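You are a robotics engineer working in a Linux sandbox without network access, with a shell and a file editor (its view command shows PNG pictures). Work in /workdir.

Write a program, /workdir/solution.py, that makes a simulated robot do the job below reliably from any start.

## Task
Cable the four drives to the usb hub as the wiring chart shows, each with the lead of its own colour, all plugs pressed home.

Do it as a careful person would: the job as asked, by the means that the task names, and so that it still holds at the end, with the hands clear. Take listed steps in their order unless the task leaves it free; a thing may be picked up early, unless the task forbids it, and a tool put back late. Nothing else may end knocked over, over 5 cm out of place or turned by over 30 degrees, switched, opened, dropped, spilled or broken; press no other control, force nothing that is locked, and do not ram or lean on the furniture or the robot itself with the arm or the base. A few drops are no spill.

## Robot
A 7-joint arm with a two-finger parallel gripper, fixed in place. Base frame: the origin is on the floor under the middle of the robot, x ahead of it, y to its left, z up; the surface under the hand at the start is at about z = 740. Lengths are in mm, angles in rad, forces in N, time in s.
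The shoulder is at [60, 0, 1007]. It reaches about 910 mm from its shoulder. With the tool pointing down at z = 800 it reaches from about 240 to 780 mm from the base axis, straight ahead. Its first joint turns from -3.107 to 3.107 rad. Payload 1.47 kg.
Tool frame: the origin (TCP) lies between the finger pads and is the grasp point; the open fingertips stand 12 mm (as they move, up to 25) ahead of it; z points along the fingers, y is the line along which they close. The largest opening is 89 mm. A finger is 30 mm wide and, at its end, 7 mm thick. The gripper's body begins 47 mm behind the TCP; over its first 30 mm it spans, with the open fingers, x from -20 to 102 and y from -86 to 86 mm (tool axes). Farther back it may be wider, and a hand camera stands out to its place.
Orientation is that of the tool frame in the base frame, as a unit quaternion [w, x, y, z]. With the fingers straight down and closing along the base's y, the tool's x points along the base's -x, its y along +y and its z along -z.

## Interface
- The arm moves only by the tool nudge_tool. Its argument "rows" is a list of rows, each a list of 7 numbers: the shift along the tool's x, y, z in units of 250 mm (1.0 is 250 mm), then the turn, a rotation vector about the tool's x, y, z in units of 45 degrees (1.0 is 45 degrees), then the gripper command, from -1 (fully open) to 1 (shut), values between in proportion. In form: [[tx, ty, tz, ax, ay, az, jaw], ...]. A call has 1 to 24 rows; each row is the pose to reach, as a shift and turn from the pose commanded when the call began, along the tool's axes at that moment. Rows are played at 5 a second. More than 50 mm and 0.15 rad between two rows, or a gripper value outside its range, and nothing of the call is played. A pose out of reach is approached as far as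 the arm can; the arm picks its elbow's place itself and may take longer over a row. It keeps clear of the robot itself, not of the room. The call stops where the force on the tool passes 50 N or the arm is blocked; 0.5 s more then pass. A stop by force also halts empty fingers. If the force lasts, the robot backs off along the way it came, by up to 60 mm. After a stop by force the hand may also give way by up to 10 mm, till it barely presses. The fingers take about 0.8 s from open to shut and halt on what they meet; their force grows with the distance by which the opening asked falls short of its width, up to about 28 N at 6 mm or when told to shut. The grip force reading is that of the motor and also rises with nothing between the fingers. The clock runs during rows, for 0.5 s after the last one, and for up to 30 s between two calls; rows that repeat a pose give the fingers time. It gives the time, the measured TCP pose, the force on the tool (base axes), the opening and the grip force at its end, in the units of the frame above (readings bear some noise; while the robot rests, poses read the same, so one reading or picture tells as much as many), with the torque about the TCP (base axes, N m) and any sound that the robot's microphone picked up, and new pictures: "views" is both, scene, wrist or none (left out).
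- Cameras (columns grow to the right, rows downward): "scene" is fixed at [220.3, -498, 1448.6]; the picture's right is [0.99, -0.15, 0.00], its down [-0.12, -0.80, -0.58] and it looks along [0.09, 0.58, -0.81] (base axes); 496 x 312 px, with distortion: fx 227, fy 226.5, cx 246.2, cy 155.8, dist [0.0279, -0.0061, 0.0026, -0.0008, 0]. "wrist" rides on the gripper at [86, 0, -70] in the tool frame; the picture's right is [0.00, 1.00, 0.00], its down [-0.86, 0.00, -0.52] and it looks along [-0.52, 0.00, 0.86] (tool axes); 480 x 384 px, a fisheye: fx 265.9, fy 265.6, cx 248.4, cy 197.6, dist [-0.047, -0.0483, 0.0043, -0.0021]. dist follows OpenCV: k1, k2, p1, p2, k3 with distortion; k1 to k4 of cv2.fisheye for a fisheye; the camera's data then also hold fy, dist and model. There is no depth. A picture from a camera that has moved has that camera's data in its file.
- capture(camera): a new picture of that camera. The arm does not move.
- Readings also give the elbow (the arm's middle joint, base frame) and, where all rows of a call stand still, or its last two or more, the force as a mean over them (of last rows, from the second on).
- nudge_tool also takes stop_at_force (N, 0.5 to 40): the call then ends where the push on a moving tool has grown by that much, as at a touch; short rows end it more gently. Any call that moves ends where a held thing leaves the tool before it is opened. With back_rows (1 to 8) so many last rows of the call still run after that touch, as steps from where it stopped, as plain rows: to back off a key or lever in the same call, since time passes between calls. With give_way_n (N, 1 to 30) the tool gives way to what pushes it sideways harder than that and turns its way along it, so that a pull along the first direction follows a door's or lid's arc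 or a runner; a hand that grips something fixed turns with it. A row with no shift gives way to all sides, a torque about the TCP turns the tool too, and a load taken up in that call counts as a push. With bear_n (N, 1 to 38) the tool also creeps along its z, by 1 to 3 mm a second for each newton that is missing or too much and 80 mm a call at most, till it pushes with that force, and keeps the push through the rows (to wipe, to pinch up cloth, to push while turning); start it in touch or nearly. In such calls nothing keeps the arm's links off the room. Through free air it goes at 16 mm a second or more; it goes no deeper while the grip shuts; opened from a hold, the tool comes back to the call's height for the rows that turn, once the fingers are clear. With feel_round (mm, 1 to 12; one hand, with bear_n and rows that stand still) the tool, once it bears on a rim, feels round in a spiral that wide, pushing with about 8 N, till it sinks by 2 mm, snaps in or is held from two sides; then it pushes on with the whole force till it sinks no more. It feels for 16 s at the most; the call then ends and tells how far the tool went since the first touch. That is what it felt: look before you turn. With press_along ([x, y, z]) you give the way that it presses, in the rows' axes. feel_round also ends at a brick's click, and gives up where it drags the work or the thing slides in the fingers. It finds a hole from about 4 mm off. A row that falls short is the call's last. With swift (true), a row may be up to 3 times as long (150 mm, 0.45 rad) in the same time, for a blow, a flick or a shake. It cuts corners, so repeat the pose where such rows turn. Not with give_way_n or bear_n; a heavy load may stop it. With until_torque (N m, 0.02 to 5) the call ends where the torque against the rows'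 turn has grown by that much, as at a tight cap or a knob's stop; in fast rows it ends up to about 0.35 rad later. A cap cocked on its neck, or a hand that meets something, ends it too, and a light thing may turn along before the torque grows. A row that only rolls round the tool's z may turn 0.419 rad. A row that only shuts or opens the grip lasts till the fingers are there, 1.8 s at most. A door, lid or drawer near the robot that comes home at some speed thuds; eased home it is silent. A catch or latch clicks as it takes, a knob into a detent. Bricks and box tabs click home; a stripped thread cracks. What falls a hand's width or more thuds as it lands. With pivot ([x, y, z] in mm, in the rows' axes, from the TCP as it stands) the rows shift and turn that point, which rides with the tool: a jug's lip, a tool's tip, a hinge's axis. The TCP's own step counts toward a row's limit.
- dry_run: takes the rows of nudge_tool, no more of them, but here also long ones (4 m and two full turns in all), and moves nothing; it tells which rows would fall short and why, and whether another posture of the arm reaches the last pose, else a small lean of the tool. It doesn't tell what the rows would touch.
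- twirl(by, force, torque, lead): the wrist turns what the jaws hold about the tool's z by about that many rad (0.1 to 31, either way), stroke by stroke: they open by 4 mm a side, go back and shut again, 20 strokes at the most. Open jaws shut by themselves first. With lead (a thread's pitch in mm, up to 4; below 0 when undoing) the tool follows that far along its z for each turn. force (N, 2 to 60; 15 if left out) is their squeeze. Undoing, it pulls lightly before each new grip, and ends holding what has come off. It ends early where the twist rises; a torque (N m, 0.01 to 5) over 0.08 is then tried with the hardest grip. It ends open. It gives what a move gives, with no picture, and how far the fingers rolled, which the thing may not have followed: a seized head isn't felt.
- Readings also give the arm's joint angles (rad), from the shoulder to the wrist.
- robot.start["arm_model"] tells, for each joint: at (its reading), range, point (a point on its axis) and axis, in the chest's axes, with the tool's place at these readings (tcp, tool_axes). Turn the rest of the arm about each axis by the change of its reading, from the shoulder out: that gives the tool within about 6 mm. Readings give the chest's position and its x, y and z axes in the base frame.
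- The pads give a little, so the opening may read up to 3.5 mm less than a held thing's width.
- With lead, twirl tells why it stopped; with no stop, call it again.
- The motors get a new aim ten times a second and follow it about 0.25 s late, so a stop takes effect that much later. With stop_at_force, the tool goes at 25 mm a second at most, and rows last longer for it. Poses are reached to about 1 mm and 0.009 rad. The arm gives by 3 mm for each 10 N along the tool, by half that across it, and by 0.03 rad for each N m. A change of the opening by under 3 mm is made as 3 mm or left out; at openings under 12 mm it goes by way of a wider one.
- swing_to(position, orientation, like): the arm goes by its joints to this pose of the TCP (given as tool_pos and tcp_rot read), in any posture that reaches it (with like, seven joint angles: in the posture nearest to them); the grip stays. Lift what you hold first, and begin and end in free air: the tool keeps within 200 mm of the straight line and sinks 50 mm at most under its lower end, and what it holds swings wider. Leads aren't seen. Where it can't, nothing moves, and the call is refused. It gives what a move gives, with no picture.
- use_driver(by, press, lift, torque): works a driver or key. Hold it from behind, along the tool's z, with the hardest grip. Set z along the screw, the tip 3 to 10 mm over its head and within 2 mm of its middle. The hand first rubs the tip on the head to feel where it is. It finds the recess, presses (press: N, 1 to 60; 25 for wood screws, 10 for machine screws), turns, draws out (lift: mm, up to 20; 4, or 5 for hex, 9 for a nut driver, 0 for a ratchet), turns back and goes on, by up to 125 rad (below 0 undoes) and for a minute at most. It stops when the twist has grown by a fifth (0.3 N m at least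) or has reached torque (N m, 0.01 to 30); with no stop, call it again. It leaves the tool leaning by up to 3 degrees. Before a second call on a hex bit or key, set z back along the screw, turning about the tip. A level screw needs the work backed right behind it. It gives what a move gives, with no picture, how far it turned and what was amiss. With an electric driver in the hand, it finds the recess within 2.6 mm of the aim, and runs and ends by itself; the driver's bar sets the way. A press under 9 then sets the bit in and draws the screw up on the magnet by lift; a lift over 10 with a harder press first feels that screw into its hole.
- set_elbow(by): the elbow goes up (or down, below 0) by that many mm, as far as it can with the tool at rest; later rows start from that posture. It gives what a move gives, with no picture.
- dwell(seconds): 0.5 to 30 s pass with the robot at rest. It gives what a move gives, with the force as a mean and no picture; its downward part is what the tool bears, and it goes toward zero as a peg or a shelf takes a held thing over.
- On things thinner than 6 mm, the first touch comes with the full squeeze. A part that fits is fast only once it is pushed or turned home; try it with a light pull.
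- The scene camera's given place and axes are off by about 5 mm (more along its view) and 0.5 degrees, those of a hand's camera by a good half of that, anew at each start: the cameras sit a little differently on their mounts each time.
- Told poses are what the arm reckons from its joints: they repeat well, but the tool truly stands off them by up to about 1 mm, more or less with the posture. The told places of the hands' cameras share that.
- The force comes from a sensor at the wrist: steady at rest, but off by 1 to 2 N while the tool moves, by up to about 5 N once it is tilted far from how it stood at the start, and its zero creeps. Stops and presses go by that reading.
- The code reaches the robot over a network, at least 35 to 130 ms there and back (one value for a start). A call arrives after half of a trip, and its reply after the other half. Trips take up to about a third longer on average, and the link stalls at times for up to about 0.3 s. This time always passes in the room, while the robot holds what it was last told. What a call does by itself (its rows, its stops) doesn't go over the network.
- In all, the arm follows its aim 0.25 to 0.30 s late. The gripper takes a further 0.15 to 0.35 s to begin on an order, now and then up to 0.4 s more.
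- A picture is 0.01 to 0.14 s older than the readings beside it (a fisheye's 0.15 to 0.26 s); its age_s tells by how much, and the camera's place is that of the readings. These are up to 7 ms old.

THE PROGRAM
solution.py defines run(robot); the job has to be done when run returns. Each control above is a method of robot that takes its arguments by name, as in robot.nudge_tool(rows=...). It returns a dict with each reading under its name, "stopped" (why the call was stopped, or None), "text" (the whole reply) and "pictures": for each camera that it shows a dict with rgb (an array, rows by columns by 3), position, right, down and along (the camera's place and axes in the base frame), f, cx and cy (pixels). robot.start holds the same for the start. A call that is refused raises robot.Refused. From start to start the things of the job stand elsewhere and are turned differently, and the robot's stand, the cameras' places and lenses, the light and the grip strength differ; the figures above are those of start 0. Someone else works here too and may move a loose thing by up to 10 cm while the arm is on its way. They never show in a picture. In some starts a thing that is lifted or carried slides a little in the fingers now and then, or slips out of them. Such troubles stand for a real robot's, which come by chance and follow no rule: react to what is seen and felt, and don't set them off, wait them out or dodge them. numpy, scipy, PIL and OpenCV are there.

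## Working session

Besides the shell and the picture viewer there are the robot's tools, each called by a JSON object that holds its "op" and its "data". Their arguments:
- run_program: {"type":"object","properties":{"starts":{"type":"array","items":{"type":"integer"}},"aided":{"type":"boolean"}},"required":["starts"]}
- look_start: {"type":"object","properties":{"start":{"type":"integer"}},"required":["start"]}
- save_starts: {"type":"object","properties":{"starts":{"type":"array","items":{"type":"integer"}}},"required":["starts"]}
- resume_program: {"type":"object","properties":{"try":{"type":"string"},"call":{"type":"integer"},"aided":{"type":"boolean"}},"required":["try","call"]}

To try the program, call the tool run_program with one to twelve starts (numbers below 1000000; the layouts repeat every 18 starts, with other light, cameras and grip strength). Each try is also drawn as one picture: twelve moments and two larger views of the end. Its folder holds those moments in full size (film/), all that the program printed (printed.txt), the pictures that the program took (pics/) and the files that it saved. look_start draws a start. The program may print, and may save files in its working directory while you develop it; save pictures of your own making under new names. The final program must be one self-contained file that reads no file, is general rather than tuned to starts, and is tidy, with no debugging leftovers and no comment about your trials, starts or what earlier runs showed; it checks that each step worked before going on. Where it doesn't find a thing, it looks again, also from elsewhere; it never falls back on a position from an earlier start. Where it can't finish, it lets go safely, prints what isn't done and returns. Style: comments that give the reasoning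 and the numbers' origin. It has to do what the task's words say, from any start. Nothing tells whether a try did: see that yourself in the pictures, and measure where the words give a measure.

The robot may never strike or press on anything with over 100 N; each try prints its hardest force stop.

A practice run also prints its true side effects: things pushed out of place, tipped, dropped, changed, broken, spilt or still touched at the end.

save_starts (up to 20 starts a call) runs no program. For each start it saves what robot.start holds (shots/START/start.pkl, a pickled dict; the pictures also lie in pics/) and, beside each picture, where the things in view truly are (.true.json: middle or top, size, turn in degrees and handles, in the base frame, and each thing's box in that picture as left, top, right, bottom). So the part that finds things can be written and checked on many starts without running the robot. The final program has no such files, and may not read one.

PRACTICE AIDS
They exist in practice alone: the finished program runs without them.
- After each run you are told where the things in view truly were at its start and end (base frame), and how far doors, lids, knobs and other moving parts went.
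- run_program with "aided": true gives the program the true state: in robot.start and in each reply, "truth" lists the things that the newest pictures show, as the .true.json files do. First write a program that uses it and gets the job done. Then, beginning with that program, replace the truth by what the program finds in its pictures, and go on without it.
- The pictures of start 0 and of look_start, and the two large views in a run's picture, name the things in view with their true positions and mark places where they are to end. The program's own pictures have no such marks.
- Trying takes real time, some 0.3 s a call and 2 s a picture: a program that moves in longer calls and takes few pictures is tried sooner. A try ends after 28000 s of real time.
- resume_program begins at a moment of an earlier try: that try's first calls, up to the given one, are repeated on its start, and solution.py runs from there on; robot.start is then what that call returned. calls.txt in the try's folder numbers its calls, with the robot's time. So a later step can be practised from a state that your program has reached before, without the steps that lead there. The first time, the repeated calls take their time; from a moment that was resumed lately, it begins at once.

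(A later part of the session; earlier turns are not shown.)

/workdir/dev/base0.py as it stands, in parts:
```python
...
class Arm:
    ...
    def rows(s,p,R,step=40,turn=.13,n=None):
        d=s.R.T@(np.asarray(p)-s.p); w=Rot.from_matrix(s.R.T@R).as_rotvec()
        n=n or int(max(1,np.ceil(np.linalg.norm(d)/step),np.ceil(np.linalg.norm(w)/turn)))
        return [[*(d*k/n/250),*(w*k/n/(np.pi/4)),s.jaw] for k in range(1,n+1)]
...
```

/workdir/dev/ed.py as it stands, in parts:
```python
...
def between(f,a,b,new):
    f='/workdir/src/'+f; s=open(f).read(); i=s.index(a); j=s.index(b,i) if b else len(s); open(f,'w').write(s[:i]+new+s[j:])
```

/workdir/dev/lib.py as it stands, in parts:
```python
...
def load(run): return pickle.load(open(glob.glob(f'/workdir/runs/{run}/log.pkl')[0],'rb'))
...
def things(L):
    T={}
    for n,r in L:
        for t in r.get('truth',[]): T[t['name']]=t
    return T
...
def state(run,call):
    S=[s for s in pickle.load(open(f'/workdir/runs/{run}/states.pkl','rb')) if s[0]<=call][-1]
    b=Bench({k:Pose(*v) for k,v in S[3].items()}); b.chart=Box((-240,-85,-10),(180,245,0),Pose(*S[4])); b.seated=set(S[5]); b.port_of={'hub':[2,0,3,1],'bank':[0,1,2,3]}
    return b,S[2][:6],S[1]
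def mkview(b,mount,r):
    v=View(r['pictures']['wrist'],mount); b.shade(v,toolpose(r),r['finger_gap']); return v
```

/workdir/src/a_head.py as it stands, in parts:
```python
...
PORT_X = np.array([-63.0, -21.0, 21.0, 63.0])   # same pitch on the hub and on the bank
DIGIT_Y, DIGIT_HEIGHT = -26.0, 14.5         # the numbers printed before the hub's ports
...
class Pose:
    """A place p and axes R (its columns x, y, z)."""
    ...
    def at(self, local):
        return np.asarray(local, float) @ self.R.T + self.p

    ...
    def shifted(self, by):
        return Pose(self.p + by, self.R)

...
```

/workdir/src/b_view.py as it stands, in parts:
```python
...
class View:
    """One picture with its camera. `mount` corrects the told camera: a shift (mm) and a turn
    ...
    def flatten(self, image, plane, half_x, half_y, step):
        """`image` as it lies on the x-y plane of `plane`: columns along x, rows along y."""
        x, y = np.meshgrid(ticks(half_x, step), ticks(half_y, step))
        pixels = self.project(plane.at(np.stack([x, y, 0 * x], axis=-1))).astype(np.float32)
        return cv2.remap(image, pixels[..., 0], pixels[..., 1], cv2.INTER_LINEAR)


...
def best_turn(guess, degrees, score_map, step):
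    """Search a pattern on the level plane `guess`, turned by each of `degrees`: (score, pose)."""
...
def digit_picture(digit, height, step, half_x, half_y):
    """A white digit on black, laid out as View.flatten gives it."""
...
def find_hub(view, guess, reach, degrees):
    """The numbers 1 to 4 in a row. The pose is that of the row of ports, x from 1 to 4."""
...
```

```bash
cd /workdir && cat src/f_job.py; cat dev/build.sh dev/ed.py dev/show.sh dev/devtail.py
```

```text
# ---------------------------------------------------------------- the job

# Outlooks round the bench: the camera's place in site axes, the tool's heading and its lean.
SURVEY = [((-220, 0, 300), 90, 30), ((-160, 190, 300), 90, 15), ((0, 150, 380), 90, 15),
          ((160, 190, 300), 90, 15), ((220, 0, 300), 90, 30), ((0, -20, 380), 90, 30)]
# Where the tip is tried, along and across the row; a port's mouth catches it from 1.5 mm off.
PECKS = ((0, 0), (2.5, 0), (-2.5, 0), (5, 0), (-5, 0), (0, 2.5), (0, -2.5), (7.5, 0), (-7.5, 0))


class Job:
    def __init__(self, robot):
        self.robot, self.arm, self.kinematics = robot, Arm(robot), Kinematics(robot.start)
        self.mount = np.zeros(6)
        self.bench = self.planner = None
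        self.tried = collections.Counter()          # so that what has not helped is not chosen again and again

    # -- moving and looking

    def here(self):
        return Stand(self.arm.pose, self.arm.joints)

    def swing(self, stand):
        for pose, posture in self.kinematics.stations((self.arm.pose, self.arm.joints), (stand.pose, stand.posture), 12):
            stopped = self.arm.swing(pose, posture)
            if stopped:
                raise Trouble(f"a move ended early: {stopped}")

    def travel(self, stand, **carrying):
        for halt in self.planner.route(self.here(), stand, self.arm.gap, **carrying):
            self.swing(halt)

    def picture(self):
        view = View(self.robot.capture(camera="wrist")["pictures"]["wrist"], self.mount)
        if self.bench and self.bench.chart:
            self.bench.shade(view, self.arm.pose, self.arm.gap)
        return view

    def look(self, place, heading, lean):
        """A picture from about `place` (site axes), with the tool's heading and lean in degrees."""
        site = self.bench.site
        ahead = heading_of(site.x) + np.radians(heading)
        eye, wanted = site.at(place), leaning(ahead, lean)
        sight = leaning(ahead, lean - 25)[:, 2]     # about the picture's middle; it keeps pointing at the same spot
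        changes = list(itertools.product((0, -50, 50), (0, -50, -100, 50, 100), (0, 50), (0, -35, 35)))
        poses = []
        for *shift, turned in changes:
            R = turn(np.cross(site.R @ shift, sight) / place[2]) @ turn(sight * np.radians(turned)) @ wanted
            poses.append(Pose(eye + site.R @ shift - R @ CAMERA_AT, R))
        stands = self.planner.weigh(poses, FULL_GAP)
        for stand, change in zip(stands, changes):
            stand.cost += 0.01 * np.abs(change).sum()
        self.travel(self.planner.least(stands))
        if self.arm.gap < FULL_GAP - 5:
            self.arm.grip(FULL_GAP)                 # open fingers hide least
        return self.picture()

    def look_round(self, outlooks):
        """Pictures from those of the outlooks that can be reached."""
        views = []
        for outlook in outlooks:
            try:
                views.append(self.look(*outlook))
            except Trouble as trouble:
                DBG('TROUBLE look', outlook, trouble)
                print(f"A view was left out: {trouble}.")
        if len(views) <= len(outlooks) / 2:
            raise Trouble("too few of the places to look from were reached")
        return views

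    # -- getting to know the bench

    def set_rows(self, rows):
        self.bench = Bench(rows)
        self.planner = Planner(self.kinematics, self.bench)

    def find_bench(self, aside):
        """Find the hub and the drives, calibrate the hand camera on their ports, and read the
        chart. `aside` shifts the first looks, for another try."""
        scene = View(self.robot.capture(camera="scene")["pictures"]["scene"])
        score, bank = find_bank(scene, Pose.flat([200, 0, TABLE_Z + DRIVE_SIZE[2]], 0), 650, range(-180, 0, 15))
        if score < 0.3:
            raise Trouble("the drives were not seen")
        self.set_rows({"hub": Pose(bank.at([0, -110, HUB_SIZE[2] - DRIVE_SIZE[2]]), bank.R), "bank": bank})
        overview = self.look((aside, 70, 340), 90, 20)
        _, bank = find_bank(overview, bank, 100, range(-20, 21, 4))
        _, hub = find_hub(overview, self.bench.rows["hub"], 120, range(-24, 25, 3))
        bank_score, bank = find_ports(overview, bank, range(4), 20, range(-12, 13))
        hub_score, hub = find_ports(overview, hub, range(4), 5, range(-3, 4))
        DBG('scores', np.round([score, bank_score, hub_score], 2).tolist())
        if min(bank_score, hub_score) < 0.35:
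            raise Trouble("the ports were not seen")
        self.set_rows({"hub": hub, "bank": bank})
        chart_views = self.look_round([((x + aside, 130, 400), 90, 55) for x in (90, 0, -90)])
        # The mount shows in views from opposite headings, from near and far, and at the picture's rim.
        views = [overview] + self.look_round([((0, 50, 270), 180, 25), ((-150, 50, 210), 180, -20),
                                              ((150, 50, 210), 0, -20), ((0, 50, 270), 0, 25)])
        rise = self.feel_hub_top() - hub.p[2]
        views += [self.picture()] + self.look_round(SURVEY)
        self.mount, rows, miss = calibrate(views, {name: row.shifted(UP * rise) for name, row in self.bench.rows.items()})
        DBG('calibrated', self.mount, round(miss, 2), 'rise', round(rise, 1))
        if miss > 1:
            raise Trouble("the views of the ports do not agree")
        for view in chart_views:
            view.remount(self.mount)
        self.set_rows(rows)
        self.bench.read_drives(overview)
        self.bench.chart, self.bench.port_of["hub"] = read_chart(chart_views, rows["bank"])

    def feel_hub_top(self):
        """Its height by a light touch, which is surer than the pictures' depth."""
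        hub = self.bench.rows["hub"]
        self.arm.grip(PLUG_WIDTH)
        poses = [Pose(hub.at([0, -15, FINGER_TIP + 12]), leaning(heading_of(hub.x) + turned, 0)) for turned in (1.0, 1.5, 2.0)]
        self.travel(self.planner.least(self.planner.weigh(poses, PLUG_WIDTH)))
        if not self.arm.touch(-UP * 24):
            raise Trouble("the hub's top was not felt")
        top = self.arm.pose.p[2] - FINGER_TIP
        self.arm.shift(UP * 20)
        self.arm.grip(FULL_GAP)
        return top

    def survey(self):
        """Look at the whole bench from all round and note where everything is now."""
        first = int(np.argmin([np.linalg.norm(self.bench.site.at(place) - self.arm.pose.p) for place, _, _ in SURVEY]))
        views = self.look_round(SURVEY[first:] + SURVEY[:first])
        self.bench.update(views)
        DBG_SURVEY(self, views)

    # -- handling a plug

    def take(self, plug, colour, hold, stand):
        """Grip a plug about in the given hold. Gives its pose in the hand."""
        def tool():
            return self.planner.off_ground(plug @ hold.tool, hold.opening, plug)

        self.arm.grip(hold.opening)
        self.travel(self.planner.beside(stand, stand_off(stand.pose)))
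        plug = self.sight_plug(plug, colour) if self.bench.resting(plug) else self.sight_twice(plug, colour)
        before = plug
        for distance in (28, 10):                   # nearer pictures tell more
            self.approach(stand_off(tool(), distance))
            plug = self.sight_plug(plug, colour)
        if plug.x[2] < -0.1 and np.linalg.norm(plug.p - before.p) > 3:
            plug = self.sight_twice(plug, colour)   # the hand has pushed the cable, which tilts the plug
        goal = tool()
        self.approach(goal.shifted(UP * 1.5))
        if self.planner.headroom(goal, hold.opening, plug) < 2:
            # Touching the table tells just how deep the plug will sit in the fingers.
            self.arm.touch(goal.p - UP * 6 - self.arm.aim.p)
            DBG('  touched', self.arm.pose.p - goal.p)
            rise = UP * np.clip(self.planner.headroom(self.arm.pose, hold.opening, plug), -2, 2)
            goal, plug = goal.shifted(rise), plug.shifted(rise)
        self.arm.reach(goal)
        seen = self.sight_plug(plug, colour)
        pinch = PLUG_TAIL + [NECK / 2, 0, 0] if hold.by_neck else PLUG_MIDDLE
        moved = seen.at(pinch) - plug.at(pinch)
        self.arm.reach(goal.shifted(moved))
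        self.arm.grip(0)
        held = self.arm.pose.inverse() @ plug.shifted(moved)
        DBG('  gripped', self.arm.gap, DBG_HELD(self.arm.pose @ held, colour))
        self.check_grip(hold)
        self.bench.cables[colour] = np.zeros((0, 3))
        return Pose(held.p * [1, 0, 1], hold.plug.R)        # the pads centre and square it

    def approach(self, goal):
        if self.arm.move(goal, step=5, stop_at_force=6) and np.linalg.norm(self.arm.pose.p - goal.p) > 2.5:
            raise Trouble("the hand met something")

    def sight_plug(self, plug, colour):
        """Where the plug is now. One picture shows no depth, so its height and tilt are kept."""
        fit = PlugFit([self.picture()], colour, plug.at(PLUG_MIDDLE))
        return self.confirmed(*fit.refine(fit.nearest(plug), np.eye(3)[:2], UP), colour)

    def sight_twice(self, plug, colour):
        """The plug's whole pose, from rolling the hand to either side."""
        middle, views = self.arm.aim, []
        for angle in (0.35, -0.35):
            self.approach(middle @ Pose(np.zeros(3), turn(UP * angle)))
            views.append(self.picture())
        self.approach(middle)
        seen = self.confirmed(*self.bench.settle(PlugFit(views, colour, plug.at(PLUG_MIDDLE)), plug), colour)
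        return seen if seen.z @ plug.z > 0 else Pose(seen.p, seen.R * [1, -1, -1])

    @staticmethod
    def confirmed(plug, overlaps, colour):
        DBG('  close', np.round(overlaps, 2).tolist(), DBG_PLUG(plug, colour))
        if np.mean(overlaps) < 0.55:
            raise Trouble(f"the {COLOURS[colour]} plug was not where it had been seen")
        return plug

    def holds(self, hold):
        return abs(self.arm.gap - hold.width) < 1.2

    def check_grip(self, hold):
        if not self.holds(hold):
            raise Trouble(f"the fingers are {self.arm.gap:.0f} mm apart, not {hold.width:.0f} mm as on a plug")

    def carry(self, hold, stand, tool, tether):
        """Lift the held plug and take the hand to the pose `tool`, which is near `stand`."""
        if self.arm.shift(unit(2 * UP - self.arm.pose.z) * 30, step=5, stop_at_force=6):
            raise Trouble("the plug could not be lifted")
        self.travel(self.planner.beside(stand, tool), hold=hold, **tether)
        self.check_grip(hold)

    def lay_down(self, hold, stand, tether):
        self.carry(hold, stand, stand.pose.shifted(UP * 25), tether)
        self.arm.touch(-UP * 27, step=3)
        self.arm.shift(UP * 1.5)

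    def insert(self, colour, name, hold, held, stand, tether):
        """Set the held plug into its port and press it till it snaps home."""
        port = self.bench.port(colour, name)
        tool = stand.pose @ hold.plug @ held.inverse()
        self.carry(hold, stand, tool.shifted(UP * 35), tether)
        score, place = peak(port_map(self.picture(), port, 4, 0.25), 0.25)
        DBG('  port seen', round(score, 2), place, 'held', DBG_PLUG(self.arm.pose @ held, colour))
        if score > 0.6:                             # the view grazes along the row, so it tells less that way
            tool = tool.shifted(port.R @ (place * [0.25, 0.7, 0]))
        self.arm.snapped = False
        for offset in PECKS:
            # A tip that is off along the row is so in part because the plug is tilted in the fingers.
            tilt = turn(-port.y * offset[0] / 80)
            aim = Pose(port.at([*offset, 0]) + tilt @ (tool.p - port.p), tilt @ tool.R)
            self.arm.move(aim.shifted(UP * 6), step=4, stop_at_force=4)
            self.arm.reach(Pose([*aim.p[:2], max(aim.p[2] + 6, self.arm.pose.p[2] + 1)], aim.R))
            self.check_grip(hold)
            free = self.arm.force
            self.arm.touch(aim.p - UP * 10 - self.arm.pose.p)
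            touched = self.arm.pose.p
            DBG('  peck', offset, 'touch', (touched - aim.p) @ port.R, 'free', free)
            # A tip on the rim does not sink, so it is pressed no harder.
            for force, sink in ((12, 0.8), (22, 1.3), (32, 3.0), (42, 0)):
                self.arm.push(force, free, touched, aim.p[2] - SHELL - 5)
                DBG('    ', force, 'sink', round(touched[2] - self.arm.pose.p[2], 1), (self.arm.force - free) @ port.R, self.arm.gap, self.arm.snapped)
                if self.arm.snapped or (touched[2] - self.arm.pose.p[2] < sink and touched[2] > aim.p[2] - 3):
                    break
            DBG('     ', DBG_HELD(standing(port), colour))
            self.arm.ease()
            if self.arm.snapped:
                self.bench.seated.add((colour, name))
                return
            self.arm.shift(UP * (aim.p[2] + 6 - self.arm.pose.p[2]), step=3, stop_at_force=6)
        raise Trouble(f"the {COLOURS[colour]} plug did not go home")

    def let_go(self):
        """Open a little, back out the way the hand points, and rise over the cables."""
        if self.arm.gap < PLUG_WIDTH + 4:
            self.arm.grip(PLUG_WIDTH + 6)
        if self.arm.pose.p[2] < self.bench.table + 220:
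            stopped = self.arm.shift(-self.arm.pose.z * 70, step=5, stop_at_force=6)
            DBG('  withdrawn', stopped[:60]) if stopped else 0
            self.arm.shift(UP * 80, step=5, stop_at_force=6)

    # -- choosing what to do

    def tether(self, plug, colour):
        """Where the lead's other end is, and how much it matters not to pull at it."""
        for c, name in self.bench.seated:
            if c == colour:
                return dict(anchor=bend_of(standing(self.bench.port(c, name))) - UP * SHELL, pull_cost=1.0)
        others = [other for other in self.bench.plugs[colour] if other is not plug]
        return dict(anchor=bend_of(others[0]) if others else bend_of(plug) - plug.x * CABLE_REACH, pull_cost=0.02)

    def drawback(self, plug, colour, name):
        """What speaks against plugging this end into this row now."""
        bench = self.bench
        cost = 1.5 * max(0, self.tried[colour, name] - 1)
        if any(c == colour for c, _ in bench.seated):
            return cost - 8                         # finish a lead before the next one lands on it
        others = [other for other in bench.plugs[colour] if other is not plug]
        if not others:
            return cost + 6
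        # The other end will be drawn to about 205 mm from the port; it needs room there, on the table.
        port = bench.port(colour, name).p
        landing = np.array([*port[:2], bench.table]) + unit((others[0].at(PLUG_MIDDLE) - port) * [1, 1, 0]) * 205
        cost += 0.08 * max(0, 55 - bench.room(landing + UP * 30)) + 0.05 * max(0, -70 - bench.site.local(landing)[1])
        cost += 0.01 * np.linalg.norm(landing - others[0].at(PLUG_MIDDLE)) + (name == "hub")
        for c in range(4):
            if (c, "hub") in bench.seated and crossing(port, landing, bench.port(c, "hub").p, bench.port(c, "bank").p):
                cost += 2
        return cost

    def choose(self):
        """The best next step: (plug, colour, row name or None to lay it down, hold, grasp, stand)."""
        steps = []
        for colour, plugs in enumerate(self.bench.plugs):
            names = [name for name in self.bench.rows if (colour, name) not in self.bench.seated]
            for plug in plugs[:len(names)]:
                grasps, anchor = self.planner.grasps(plug, colour), self.tether(plug, colour)["anchor"]
                for hold, grasp in grasps.items():
                    grasp.cost += 1.5 * self.tried[colour, hold]
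                for name in names if grasps else []:
                    drawback, port = self.drawback(plug, colour, name), self.bench.port(colour, name)
                    for cost, hold, stand in self.planner.insertions(grasps, port, anchor)[:1]:
                        steps.append((drawback + cost, plug, colour, name, grasps, hold, stand, True))
                    # Laying it down elsewhere first is slow to plan, so that is done only if it may win.
                    steps.append((drawback + min(g.cost for g in grasps.values()) + 4.5, plug, colour, name, grasps, None, None, False))
        steps.sort(key=lambda step: step[0])
        DBG('choices', *[f"{s[0]:.1f} {COLOURS[s[2]][0]}{s[3][0]}{round(self.bench.site.local(s[1].p)[1])} {s[5]};" for s in steps[:6]])
        while steps:
            _, plug, colour, name, grasps, hold, stand, direct = steps.pop(0)
            if hold:
                return plug, colour, name, hold, grasps[hold], stand, direct
            staging = self.planner.staging(colour, grasps, self.bench.port(colour, name), self.tether(plug, colour)["anchor"])
            DBG('  staging', COLOURS[colour][0] + name[0], staging and (round(staging[0], 1), staging[1], self.bench.site.local((staging[2].pose @ staging[1].plug).p), (staging[2].pose @ staging[1].plug).x @ self.bench.site.R))
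            if staging:
                steps.append((self.drawback(plug, colour, name) + staging[0] + 2, plug, colour, name, grasps, *staging[1:], False))
                steps.sort(key=lambda step: step[0])
        raise Trouble("no loose plug can be taken")

    def advance(self):
        plug, colour, name, hold, grasp, stand, direct = self.choose()
        DBG('DO', COLOURS[colour], name, hold, 'direct' if direct else 'stage', 'way', round((stand.pose @ hold.plug).z @ self.bench.site.x))
        tether = self.tether(plug, colour)
        self.tried.update([(colour, name), (colour, hold)])
        held = self.take(plug, colour, hold, grasp)
        if not direct:
            self.lay_down(hold, stand, tether)
            return
        try:
            self.insert(colour, name, hold, held, stand, tether)
            self.tried[colour, hold] = 0
        except Trouble:
            if self.arm.gap > CABLE_RADIUS:         # the lead is still in the fingers
                self.lay_down(hold, grasp, tether)
            raise

    def work(self):
        self.find_bench(0)
        troubles = 0
        for _ in range(24):
            try:
                self.survey()
                if len(self.bench.seated) == 8 or troubles >= 4:
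                    break
                self.advance()
            except Trouble as trouble:
                DBG('TROUBLE', trouble, trouble.__context__ or '')
                DBG_SHOT()
                troubles += 1
            self.let_go()
        print('seated', len(self.bench.seated), 'troubles', troubles)


def run(robot):
    Job(robot).work()
#!/bin/bash
# dev/build.sh [extra.py]: dev build with logging;  dev/build.sh final: clean build
cd /workdir
if [ "$1" = final ]; then cat src/*.py | grep -v 'DBG' > solution.py; else cat src/*.py $1 dev/devtail.py > solution.py; fi
python3 -m py_compile solution.py && wc -l solution.py
def sub(f,*pairs):
    f='/workdir/src/'+f; s=open(f).read()
    for a,b in zip(pairs[::2],pairs[1::2]):
        assert a in s,(f,a); s=s.replace(a,b)
    open(f,'w').write(s)
def between(f,a,b,new):
    f='/workdir/src/'+f; s=open(f).read(); i=s.index(a); j=s.index(b,i) if b else len(s); open(f,'w').write(s[:i]+new+s[j:])
#!/bin/bash
# show.sh RUN [from] [to] : condensed log
for f in /workdir/runs/$1*/dbg.txt; do echo "== $(basename $(dirname $f))"; awk -v a=${2:-0} -v b=${3:-99999} '{n=substr($1,2)+0} (n>=a && n<=b) || $1 !~ /^\[/' $f | grep -vE "^\[[0-9]+\]     [rgyb] | route |chart " | grep -E "${G:-.}" | sed -E 's/ +/ /g; s/\[ /[/g' | cut -c1-${W:-150}; done


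# ---- dev only
import pickle, time, traceback
np.set_printoptions(precision=1, suppress=True, linewidth=200, legacy='1.25') if np.__version__[0]=='2' else np.set_printoptions(precision=1, suppress=True, linewidth=200)
LOG = []; STATES = []; TRUTH = []
def DBG(*a): print(f'[{SPY.n}]', *a, file=OUT, flush=True)
def DBG2(*a): pass
def DBG_SHOT(): SPY.capture(camera='wrist')
def DBG_PLUG(plug, c, back=1):
    T = [t for n, r in LOG[-back:] for t in r.get('truth') or [] if t['name'] == COLOURS[c] + ' usb plug']; m = plug.at([-22, 0, 0])
    s = f"dip{np.degrees(np.arcsin(-plug.x[2])):.0f} roll{np.degrees(np.arcsin(plug.y[2])):.0f}"
    if not T: return s
    t = min(T, key=lambda t: np.linalg.norm(t['centre'] - m))
    return f"err{(m - t['centre']) @ plug.R} tdip{90 - t['tilt']} " + s
def DBG_HELD(near, c):
    T = [t for t in SPY.capture(camera='wrist').get('truth') or [] if t['name'] == COLOURS[c] + ' usb plug']
    if not T: return ''
    t = min(T, key=lambda t: np.linalg.norm(t['centre'] - near.p)); return f"true{near.local(t['centre']) + [22,0,0]} tilt{t['tilt']} yaw{(t['yaw']-np.degrees(heading_of(near.y))+90)%180-90:.0f}"
def DBG_SURVEY(job, views):
    b = job.bench; STATES.append((SPY.n, len(LOG), job.mount, {k: (r.p, r.R) for k, r in b.rows.items()}, (b.chart.pose.p, b.chart.pose.R), set(b.seated), b.port_of))
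    DBG('SURVEY t', SPY.last['clock'], 'hub', b.rows['hub'].at([0, HUB_MIDDLE, 0]), round(np.degrees(heading_of(b.rows['hub'].x)), 1), 'bank', b.rows['bank'].at([0, BANK_MIDDLE, 0]), sorted(COLOURS[c][0] + n[0] for c, n in b.seated))
    for c in range(4):
        if b.plugs[c]: DBG('   ', COLOURS[c][0], ' | '.join(f"{b.site.local(p.at(PLUG_MIDDLE)).round()} h{np.degrees(heading_of(p.x @ b.site.R)):.0f} {DBG_PLUG(p, c, 6)}" for p in b.plugs[c]))
class Spy:
    def __init__(s, robot): s.r = robot; s.start = robot.start; s.Refused = robot.Refused; s.last = robot.start; s.n = 0
    def __getattr__(s, name):
        def call(**kw):
            r = getattr(s.r, name)(**kw); s.n += 1
            if 'tool_pos' in r: s.last = r
            if name == 'capture':
                LOG.append((str(s.n), dict(r, **{k: s.last[k] for k in ('tool_pos', 'tcp_rot', 'finger_gap', 'joint angles')})))
            else:
                TRACE.write(f"{s.n} {name[:5]} t={r.get('clock')} p={r.get('tool_pos')} F={r.get('force')} T={r.get('ft_torque')} gap={r.get('finger_gap')} q={np.round(r.get('joint angles',0),1).tolist()} {r.get('heard') or ''} {(r['stopped'] or '')[:70]}\n"); TRACE.flush()
            return r
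        return call
_run = run
def run(robot):
    global SPY, TRACE, OUT
    pickle.dump(dict(robot.start), open('start.pkl', 'wb')); TRACE = open('trace.txt', 'w'); OUT = open('dbg.txt', 'w'); SPY = Spy(robot); t = time.time()
    try: _run(SPY)
    except Exception: DBG(traceback.format_exc()); print('CRASH')
    finally:
        pickle.dump(LOG, open('log.pkl', 'wb')); pickle.dump(STATES, open('states.pkl', 'wb')); TRACE.close(); print('real', round(time.time() - t), 'cpu', round(time.process_time()))
```

```bash
cd /workdir && cat dev/resume.py dev/lib.py dev/fake.py dev/ev.py dev/mos.py; ls runs | tail -30; ls shots | head -30
```

```text
def restore(robot, run, call, jaw):
    import pickle
    st = pickle.load(open(f"/workdir/shots/{int(run.split('start')[1]) % 18}/start.pkl", 'rb'))
    try: st = pickle.load(open(f'/workdir/runs/{run}/start.pkl', 'rb'))
    except Exception: pass
    robot.start = dict(robot.start); robot.start.setdefault('arm_model', st['arm_model'])
    job = Job(robot); job.arm.jaw = jaw
    S = [s for s in pickle.load(open(f'/workdir/runs/{run}/states.pkl', 'rb')) if s[0] <= call][-1]
    job.mount = S[2]; job.set_rows({k: Pose(*v) for k, v in S[3].items()}); b = job.bench
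    b.chart = Box((-240, -85, -10), (180, 245, 0), Pose(*S[4])); b.seated = S[5]; b.port_of = {'hub': [2, 0, 3, 1], 'bank': [0, 1, 2, 3]}
    return job
def TRUE(tag, c, near):
    T = [t for t in SPY.capture(camera='wrist')['truth'] if t['name'] == COLOURS[c] + ' usb plug']
    t = min(T, key=lambda t: np.linalg.norm(t['centre'] - near.p)); print(tag, near.local(t['centre']) - [0, 0, 22], 'tilt', t['tilt'], 'yaw', t['yaw'], SPY.last['force'], SPY.last['finger_gap'])
import glob,pickle,time,sys
for f in sorted(glob.glob('/workdir/src/*.py')): exec(compile(open(f).read(),f,'exec'))
np.set_printoptions(precision=1,suppress=True,linewidth=200,legacy='1.25')
def load(run): return pickle.load(open(glob.glob(f'/workdir/runs/{run}/log.pkl')[0],'rb'))
def draw_box(im,v,b,col,sc=1):
    c=b.corners()
    for i in range(8):
        for k in (1,2,4):
            if not i&k:
                p=v.project(np.linspace(c[i],c[i|k],12)); p=p[p[:,0]>-500]
                if len(p)>1: cv2.polylines(im,[(((p+.5)*sc-.5)*16).astype(np.int32)],False,col,1,cv2.LINE_AA,4)
def big(v,sc): return cv2.resize(np.ascontiguousarray(v.rgb[:,:,::-1]),None,fx=sc,fy=sc,interpolation=cv2.INTER_CUBIC)
def mosaic(ims,cols):
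    h=max(i.shape[0] for i in ims); w=max(i.shape[1] for i in ims)
    out=np.zeros((h*((len(ims)+cols-1)//cols),w*cols,3),np.uint8)
    for k,i in enumerate(ims): out[k//cols*h:k//cols*h+i.shape[0],k%cols*w:k%cols*w+i.shape[1]]=i
    cv2.imwrite('/workdir/v/m.png',out)
def things(L):
    T={}
    for n,r in L:
        for t in r.get('truth',[]): T[t['name']]=t
    return T
def tpose(t): return Pose.flat([*t['centre'][:2],740],np.radians(t['yaw']))
VERB=False
def DBG(*a):
    if VERB: print(*a)
def toolpose(r): w,*xyz=r['tcp_rot']; return Pose(r['tool_pos'],Rotation.from_quat([*xyz,w]).as_matrix())
def perr(plug,truth,c):
    T=[t for t in truth if t['name']==COLOURS[c]+' usb plug']; m=plug.at([-22,0,0])
    t=min(T,key=lambda t:np.linalg.norm(t['centre']-m))
    return f"{COLOURS[c][0]} d{m-t['centre']} yaw{(np.degrees(heading_of(plug.y))-t['yaw']+90)%180-90:.0f} dip{np.degrees(np.arcsin(-plug.x[2])):.0f}/{90-t['tilt']} roll{np.degrees(np.arcsin(plug.y[2])):.0f}"
def DBG2(*a): DBG(*a)
def state(run,call):
    S=[s for s in pickle.load(open(f'/workdir/runs/{run}/states.pkl','rb')) if s[0]<=call][-1]
    b=Bench({k:Pose(*v) for k,v in S[3].items()}); b.chart=Box((-240,-85,-10),(180,245,0),Pose(*S[4])); b.seated=set(S[5]); b.port_of={'hub':[2,0,3,1],'bank':[0,1,2,3]}
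    return b,S[2][:6],S[1]
def mkview(b,mount,r):
    v=View(r['pictures']['wrist'],mount); b.shade(v,toolpose(r),r['finger_gap']); return v
# smoke test: replays a survey, then runs advance() against a kinematic dummy
exec(open('/workdir/dev/lib.py').read()); exec(open('/workdir/dev/s1.py').read())
run_,call=sys.argv[1],int(sys.argv[2]); L=load(run_); b,mount,k=state(run_,call); VERB=False
t=time.time(); b.update([mkview(b,mount,r) for n,r in L[k-6:k]]); print('update',time.time()-t); VERB=True
st=pickle.load(open(f"shots/{int(run_.split('start')[1])%18}/start.pkl",'rb'))
class R: start=st
j=Job(R); j.bench=b; j.planner=Planner(j.kinematics,b)
for c in range(4): print(COLOURS[c],[(b.site.local(p.at(PLUG_MIDDLE)).round(),perr(p,[t for n,r in L[k-6:k] for t in r['truth']],c)) for p in b.plugs[c]])
def stop(*a,**k): print('take',a[1:3],time.time()-t); sys.exit()
j.take=stop; t=time.time(); j.advance()
# detection statistics over stored surveys:  ev.py 'glob' [every]
exec(open('/workdir/dev/lib.py').read())
from multiprocessing import Pool
def one(a):
    run,call=a; L=load(run); b,mount,k=state(run,call); R=[r for n,r in L[k-6:k]]
    views=[mkview(b,mount,r) for r in R]; out=[]
    for c in range(4):
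        T={tuple(t['centre']):t for r in R for t in r['truth'] if t['name']==COLOURS[c]+' usb plug'}; U=[]
        for t in T.values():
            if all(np.linalg.norm(np.subtract(t['centre'],u['centre']))>6 for u in U) and all(np.linalg.norm(b.port(cc,n).p+[0,0,13]-t['centre'])>8 for cc,n in b.seated): U.append(t)
        P=b.find_plugs(views,c)
        for t in U:
            m=[p for p in P if np.linalg.norm(p.at([-22,0,0])-t['centre'])<14]
            if not m: out.append(('miss',run,call,COLOURS[c],b.site.local(t['centre']).round(),t['tilt']))
            else:
                p=m[0]; P.remove(p); e=p.at([-22,0,0])-t['centre']; d=np.degrees(np.arcsin(-p.x[2]))-(90-t['tilt'])
                out.append(('ok' if abs(e[2])<3.5 and abs(d)<6 else 'off',run,call,COLOURS[c],e,round(d),t['tilt']))
        out+=[('false',run,call,COLOURS[c],b.site.local(p.p).round()) for p in P]
    return out
jobs=[(f.split('/')[-2],s[0]) for f in sorted(glob.glob(f'/workdir/runs/{sys.argv[1]}/states.pkl')) for s in pickle.load(open(f,'rb'))][::int(sys.argv[2]) if len(sys.argv)>2 else 1]
res=sum(Pool(2).map(one,jobs),[])
for r in res:
    if r[0]!='ok': print(*r)
ok=[r for r in res if r[0]=='ok']; print(len(jobs),'surveys',len(ok),'of',len(res),'sd',np.std([r[4] for r in ok],axis=0),'dip errs',[r[5] for r in ok if r[6]<85])
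import sys,pickle,cv2,numpy as np
run=sys.argv[1]; names=sys.argv[2].split(','); sc=float(sys.argv[3]) if len(sys.argv)>3 else 1; cols=int(sys.argv[4]) if len(sys.argv)>4 else 2
crop=[int(v) for v in sys.argv[5].split(',')] if len(sys.argv)>5 else None
log=pickle.load(open(f'{run}/log.pkl','rb')); ims=[]
for n,r in log:
    if n in names or names==['all']:
        for c,p in r['pictures'].items():
            im=np.ascontiguousarray(p['rgb'][:,:,::-1])
            if crop: im=im[crop[1]:crop[3],crop[0]:crop[2]]
            im=cv2.resize(im,None,fx=sc,fy=sc,interpolation=cv2.INTER_CUBIC); cv2.putText(im,str(n),(5,20),0,0.6,(0,0,255),2); ims.append(im)
h=max(i.shape[0] for i in ims); w=max(i.shape[1] for i in ims)
out=np.zeros((h*((len(ims)+cols-1)//cols),w*cols,3),np.uint8)
for k,i in enumerate(ims): out[k//cols*h:k//cols*h+i.shape[0],k%cols*w:k%cols*w+i.shape[1]]=i
cv2.imwrite('/workdir/v/m.png',out)
003_start4
004_start4
005_start4
006_start4
007_start4
008_start4
009_start4
010_start4
011_start1
011_start11
011_start17
012_start17
012_start4
013_start4
014_start17
015_start0
015_start1
015_start11
015_start2
015_start3
015_start5
015_start6
015_start8
016_start8
017_start8
018_start8
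019_start0
019_start2
019_start3
019_start8
0
1
10
11
12
13
14
15
16
17
2
3
4
5
6
7
8
9
```

```bash
cd /workdir && export OMP_NUM_THREADS=1 && G="DO|TROUBLE|Error|searched|scores|calib|SURVEY" dev/show.sh 019 | cut -c1-170; python3 - <<'E'
import pickle
L=pickle.load(open('runs/019_start3/log.pkl','rb')); print([n for n,r in L][:30])
E
```

```text
== 019_start0
[6] scores [0.93, 0.77, 0.79]
[50] calibrated [1.1 -1.5 -6.3 3. 3.8 4.6] 0.21 rise 0.4
[64] SURVEY t 71.7 hub [406.2 -122.6 788.4] -135.0 bank [480.4 -233.1 830.4] []
[64] DO blue bank N58/4a0 direct way -1
[128] SURVEY t 155.6 hub [405.9 -122.4 788.4] -135.0 bank [480.1 -232.9 830.4] ['bb']
[128] DO blue hub N58/8b0 direct way -1
[135] TROUBLE the blue plug was not where it had been seen 
[154] SURVEY t 194.5 hub [405.8 -122.9 788.4] -135.0 bank [480. -233.4 830.4] ['bb']
[154] DO blue hub N58/4b0 direct way -1
[159] TROUBLE the blue plug was not where it had been seen 
[178] SURVEY t 231.3 hub [405.8 -122.6 788.4] -134.9 bank [480.1 -233. 830.4] ['bb']
[178] DO blue hub N45/21b0 direct way -1
[185] TROUBLE the blue plug was not where it had been seen 
[204] SURVEY t 267.8 hub [405.7 -122.8 788.4] -135.0 bank [480.1 -233.2 830.4] ['bb']
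[204] DO blue hub N0/4b0 direct way -1
[311] TROUBLE the blue plug did not go home 
[331] SURVEY t 419.0 hub [405.7 -122.7 788.4] -135.1 bank [480.1 -233.3 830.4] ['bb']
== 019_start2
[4] scores [0.79, 0.91, 0.97]
[51] calibrated [0. 3.2 0.4 3.6 0.5 4.7] 0.23 rise 0.1
[65] SURVEY t 77.7 hub [193.6 397.2 788.1] -42.5 bank [290.9 503.3 830.1] []
[65] DO blue bank N58/4a0 direct way -1
[120] SURVEY t 153.6 hub [193.5 397.1 788.1] -42.4 bank [290.7 503.3 830.1] ['bb']
[120] DO blue hub B-40/7b3 stage way 0
[134] TROUBLE the blue plug was not where it had been seen 
[152] SURVEY t 205.1 hub [193.8 397. 788.1] -42.6 bank [291.4 502.9 830.1] ['bb']
[152] DO yellow bank N52/4a0 direct way 1
[157] TROUBLE the robot refused a move: it found no way there; nothing moved it found no way there; nothing moved
[177] SURVEY t 247.9 hub [193.4 397.3 788.1] -42.4 bank [290.6 503.4 830.1] ['bb']
[177] DO yellow bank N45/4a0 direct way 1
[179] TROUBLE the robot refused a move: it found no way there; nothing moved it found no way there; nothing moved
[198] SURVEY t 281.6 hub [193.5 397.3 788.1] -42.3 bank [290.7 503.3 830.1] ['bb']
[198] DO blue hub B-40/7a3 stage way 0
[207] TROUBLE the blue plug was not where it had been seen 
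[229] SURVEY t 329.9 hub [193.4 397.2 788.1] -42.5 bank [290.9 503.3 830.1] ['bb']
== 019_start3
[3] scores [0.79, 0.79, 0.71]
[46] calibrated [2.3 2.1 3.7 -1.2 -1.6 2. ] 0.38 rise 0.7
[59] SURVEY t 67.8 hub [328.4 404.6 788.7] -50.9 bank [460. 461.3 830.7] []
[59] DO blue bank N58/4a0 direct way -1
[116] SURVEY t 142.8 hub [328.5 404.7 788.7] -50.8 bank [459.9 461.8 830.7] ['bb']
[116] DO blue hub N45/21b0 direct way -1
[122] TROUBLE the blue plug was not where it had been seen 
[141] SURVEY t 181.1 hub [328.4 404.6 788.7] -50.8 bank [459.9 461.6 830.7] ['bb']
[141] DO blue hub N15/12b0 direct way -1
[155] TROUBLE the blue plug was not where it had been seen 
[173] SURVEY t 223.1 hub [328.5 404.5 788.7] -51.0 bank [460. 461.4 830.7] ['bb']
[173] DO blue hub N30/18b0 direct way -1
[187] TROUBLE the blue plug was not where it had been seen 
[206] SURVEY t 268.0 hub [328.3 404.8 788.7] -50.8 bank [460. 461.8 830.7] ['bb']
[206] DO blue hub N0/4b0 direct way -1
[261] SURVEY t 342.7 hub [328.9 404.7 788.7] -50.9 bank [460.2 461.6 830.7] ['bb', 'bh']
[261] DO yellow bank N52/4a0 direct way 1
[315] SURVEY t 418.8 hub [328.7 405. 788.7] -51.1 bank [459.8 462.1 830.7] ['bb', 'bh', 'yb']
[315] DO yellow hub N45/4a0 direct way -1
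[419] TROUBLE the yellow plug did not go home 
[438] SURVEY t 588.7 hub [328.7 404.5 788.7] -50.9 bank [460.1 461.3 830.7] ['bb', 'bh', 'yb']
== 019_start8
[4] scores [0.85, 0.91, 0.85]
[49] calibrated [2.2 1.4 0. -7.1 -6.1 -2.4] 0.28 rise 0.7
[63] SURVEY t 73.2 hub [299.2 440.7 788.7] -44.9 bank [404.7 543.5 830.7] []
[63] DO blue bank N58/4a0 direct way -1
[126] SURVEY t 156.6 hub [299.2 441. 788.7] -44.8 bank [404.3 544. 830.7] ['bb']
[126] DO blue hub N45/21b0 direct way -1
[131] TROUBLE the blue plug was not where it had been seen 
[151] SURVEY t 194.2 hub [299.3 440.8 788.7] -44.7 bank [405. 543.6 830.7] ['bb']
[151] DO blue hub N30/18b0 direct way -1
[158] TROUBLE the blue plug was not where it had been seen 
[178] SURVEY t 233.9 hub [299.3 440.9 788.7] -44.8 bank [404.6 543.9 830.7] ['bb']
[178] DO blue hub N15/12b0 direct way -1
[188] TROUBLE the blue plug was not where it had been seen 
[207] SURVEY t 274.6 hub [299.2 440.8 788.7] -44.8 bank [404.4 544. 830.7] ['bb']
[207] DO blue hub N45/21a0 direct way 1
[259] SURVEY t 344.8 hub [299.1 440.9 788.7] -45.1 bank [404.2 544.1 830.7] ['bb', 'bh']
[259] DO yellow bank N52/4a0 direct way 1
[265] TROUBLE the robot refused a move: it found no way there; nothing moved it found no way there; nothing moved
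[285] SURVEY t 384.1 hub [298.8 440.9 788.7] -44.9 bank [404.1 543.8 830.7] ['bb', 'bh']
['1', '3', '6', '8', '10', '15', '18', '21', '24', '32', '35', '37', '39', '41', '43', '46', '48', '51', '53', '55', '57', '59', '65', '67', '69', '75', '78', '86', '96', '104']
```

```bash
cd /workdir && python3 dev/mos.py runs/019_start3 3,48,51,53,57,59 1.2 3
```

```text
(no output)
```

View /workdir/v/m.png

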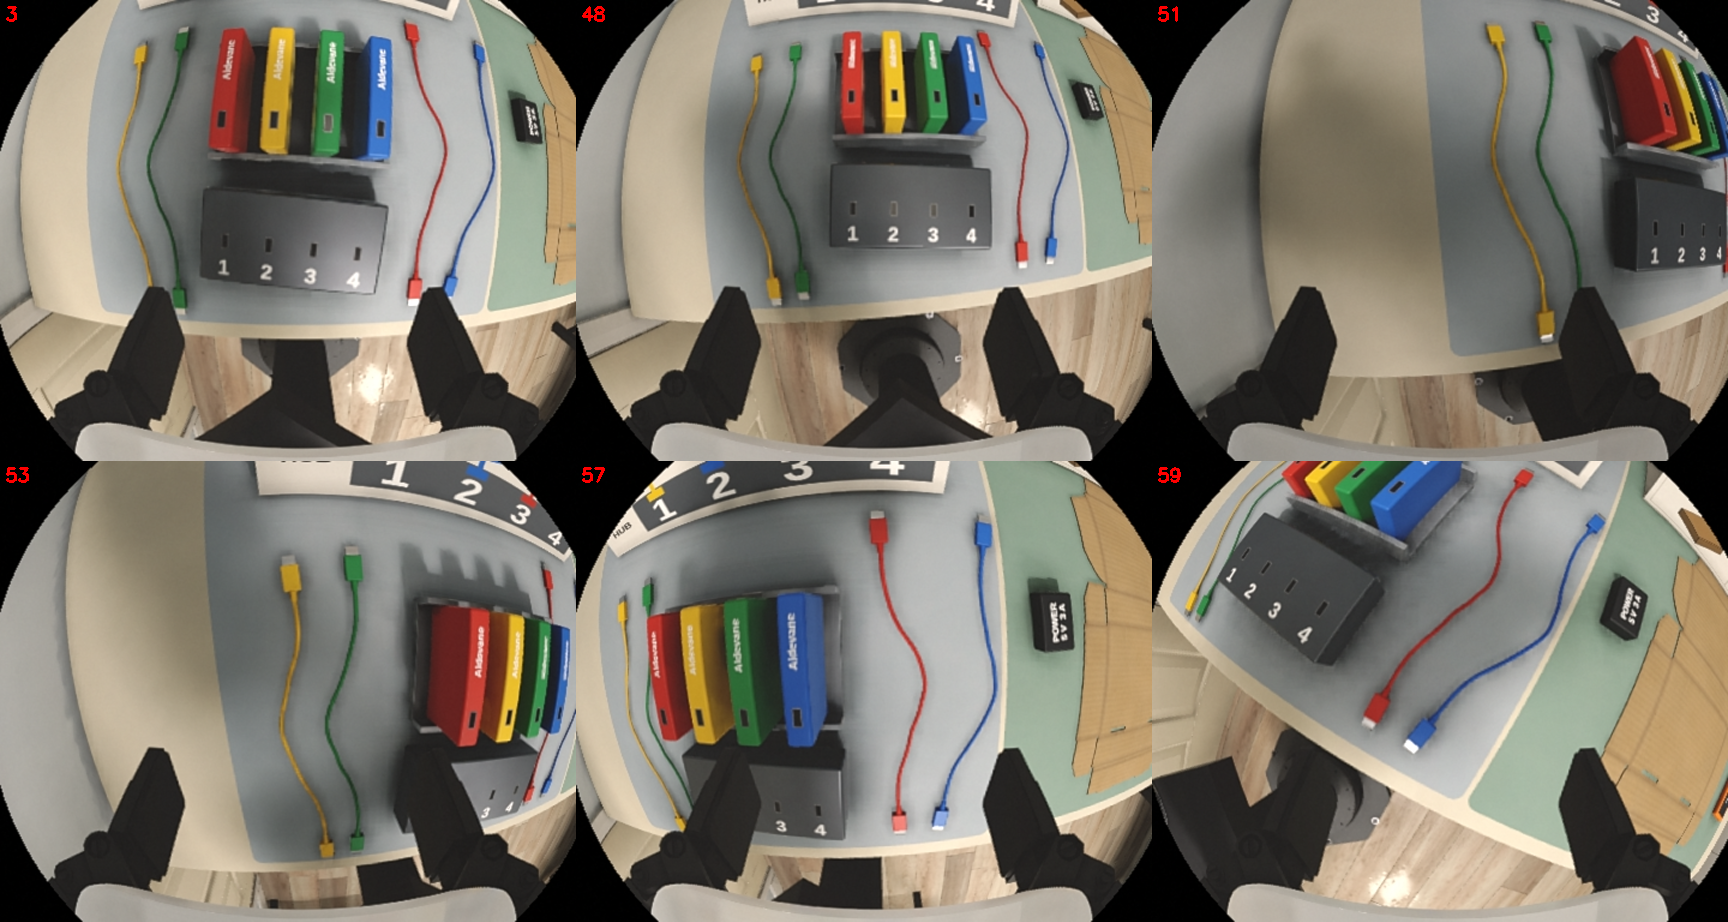

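```bash
cd /workdir && export OMP_NUM_THREADS=1 && python3 - <<'E'
exec(open('dev/ed.py').read())
between('b_view.py','def find_hub','def port_map','''def find_hub(view, guess, reach, degrees):
    """The numbers 1 to 4 in a row. The pose is that of the row of ports, x from 1 to 4."""
    digits = [digit_picture(d, DIGIT_HEIGHT, 1.0, 12, 11) for d in (1, 2, 3, 4)]
    plain = view.grey * (1 - 0.6 * view.paint.max(axis=2))      # bright leads are no digits

    def score_map(plane):
        flat = cv2.GaussianBlur(view.flatten(plain, plane, reach + PORT_X[-1] + 12, reach + 11, 1.0), (0, 0), 0.7)
        parts = [flat[:, first:first + 2 * reach + 25] for first in (PORT_X - PORT_X[0]).astype(int)]
        return np.mean([cv2.matchTemplate(part, digit, cv2.TM_CCOEFF_NORMED) for part, digit in zip(parts, digits)], axis=0)

    score, middle = best_turn(guess.shifted(guess.y * DIGIT_Y), degrees, score_map, 1.0)
    return score, middle.shifted(-middle.y * DIGIT_Y)


''')
E
cat > dev/t_hub.py <<'E'
exec(open('/workdir/dev/lib.py').read())
for f in sorted(glob.glob('/workdir/runs/01[2589]*/log.pkl')):
    run=f.split('/')[-2]; L=load(run); T=things(L[:8]); r=[r for n,r in L if 'wrist' in r['pictures']][0]
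    v=View(r['pictures']['wrist']); h=[t for n,t in T.items() if 'hub' in n][0]
    b,m,k=state(run,10**6); bank=b.rows['bank']; g=Pose(bank.at([0,-110,-42]),bank.R); t=time.time()
    s,hub=find_hub(v,g,120,range(-24,25,3)); dt=time.time()-t
    print(run,round(s,2),hub.at([0,4.5,0])-h['centre'],[round(find_hub(v,hub.shifted(hub.x*d),8,range(-6,7,3))[0],2) for d in(-42,42)],round(dt,1), [round(find_hub(mkview(b,m,r),b.rows['hub'],12,[0])[0],2) for n,r in L[k-6:k]])
E
python3 dev/t_hub.py
```

```text
012_start17 0.8 [ 0.8  1.1 25.4] [0.6, 0.42] 0.2 [0.77, 0.31, 0.64, 0.31, 0.76, 0.72]
012_start4 0.9 [-2.2  4.6 24.1] [0.64, 0.61] 0.2 [0.9, 0.9, 0.35, 0.72, 0.28, 0.89]Traceback (most recent call last):
  File "/workdir/dev/t_hub.py", line 5, in <module>
    b,m,k=state(run,10**6); bank=b.rows['bank']; g=Pose(bank.at([0,-110,-42]),bank.R); t=time.time()
          ~~~~~^^^^^^^^^^^
  File "<string>", line 34, in state
IndexError: list index out of range
```

```bash
cd /workdir && export OMP_NUM_THREADS=1 && sed -i 's/^    b,m,k=state(run,10\*\*6); /    try: b,m,k=state(run,10**6)\n    except IndexError: continue\n    /' dev/t_hub.py && python3 dev/t_hub.py
```

```text
012_start17 0.8 [ 0.8  1.1 25.4] [0.6, 0.42] 0.2 [0.77, 0.31, 0.64, 0.31, 0.76, 0.72]
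012_start4 0.9 [-2.2  4.6 24.1] [0.64, 0.61] 0.2 [0.9, 0.9, 0.35, 0.72, 0.28, 0.89]
015_start1 0.9 [ 3.4  1.  24.6] [0.6, 0.63] 0.2 [0.89, 0.82, 0.26, 0.88, 0.44, 0.9]
015_start2 0.87 [-0.1  2.  24.1] [0.49, 0.55] 0.2 [0.73, 0.17, 0.66, 0.33, 0.75, 0.58]
015_start3 0.83 [ 0.2  3.3 24.7] [0.6, 0.65] 0.2 [0.66, 0.66, 0.55, 0.16, 0.63, 0.23]
015_start5 0.82 [ 0.1  3.7 24.2] [0.59, 0.55] 0.2 [0.37, 0.71, 0.29, 0.88, 0.9, 0.91]
015_start6 0.85 [-2.4  5.  24.4] [0.57, 0.59] 0.2 [0.79, 0.91, 0.9, 0.41, 0.84, 0.33]
015_start8 0.88 [ 1.6  2.5 24.3] [0.61, 0.55] 0.2 [0.32, 0.91, 0.89, 0.86, 0.32, 0.71]
018_start8 0.9 [ 2.3  2.1 24.3] [0.54, 0.51] 0.2 [0.9, 0.89, 0.88, 0.44, 0.67, 0.36]
019_start0 0.9 [ 1.4  2.  24.4] [0.51, 0.63] 0.2 [0.89, 0.89, 0.87, 0.35, 0.87, 0.47]
019_start2 0.88 [ 0.3  2.  24.1] [0.49, 0.54] 0.2 [0.27, 0.85, 0.33, 0.88, 0.89, 0.9]
019_start3 0.83 [-0.4  3.1 24.7] [0.6, 0.65] 0.2 [0.55, 0.21, 0.52, 0.15, 0.62, 0.66]
019_start8 0.89 [ 1.9  2.7 24.7] [0.63, 0.54] 0.2 [0.9, 0.92, 0.38, 0.73, 0.33, 0.9]
```

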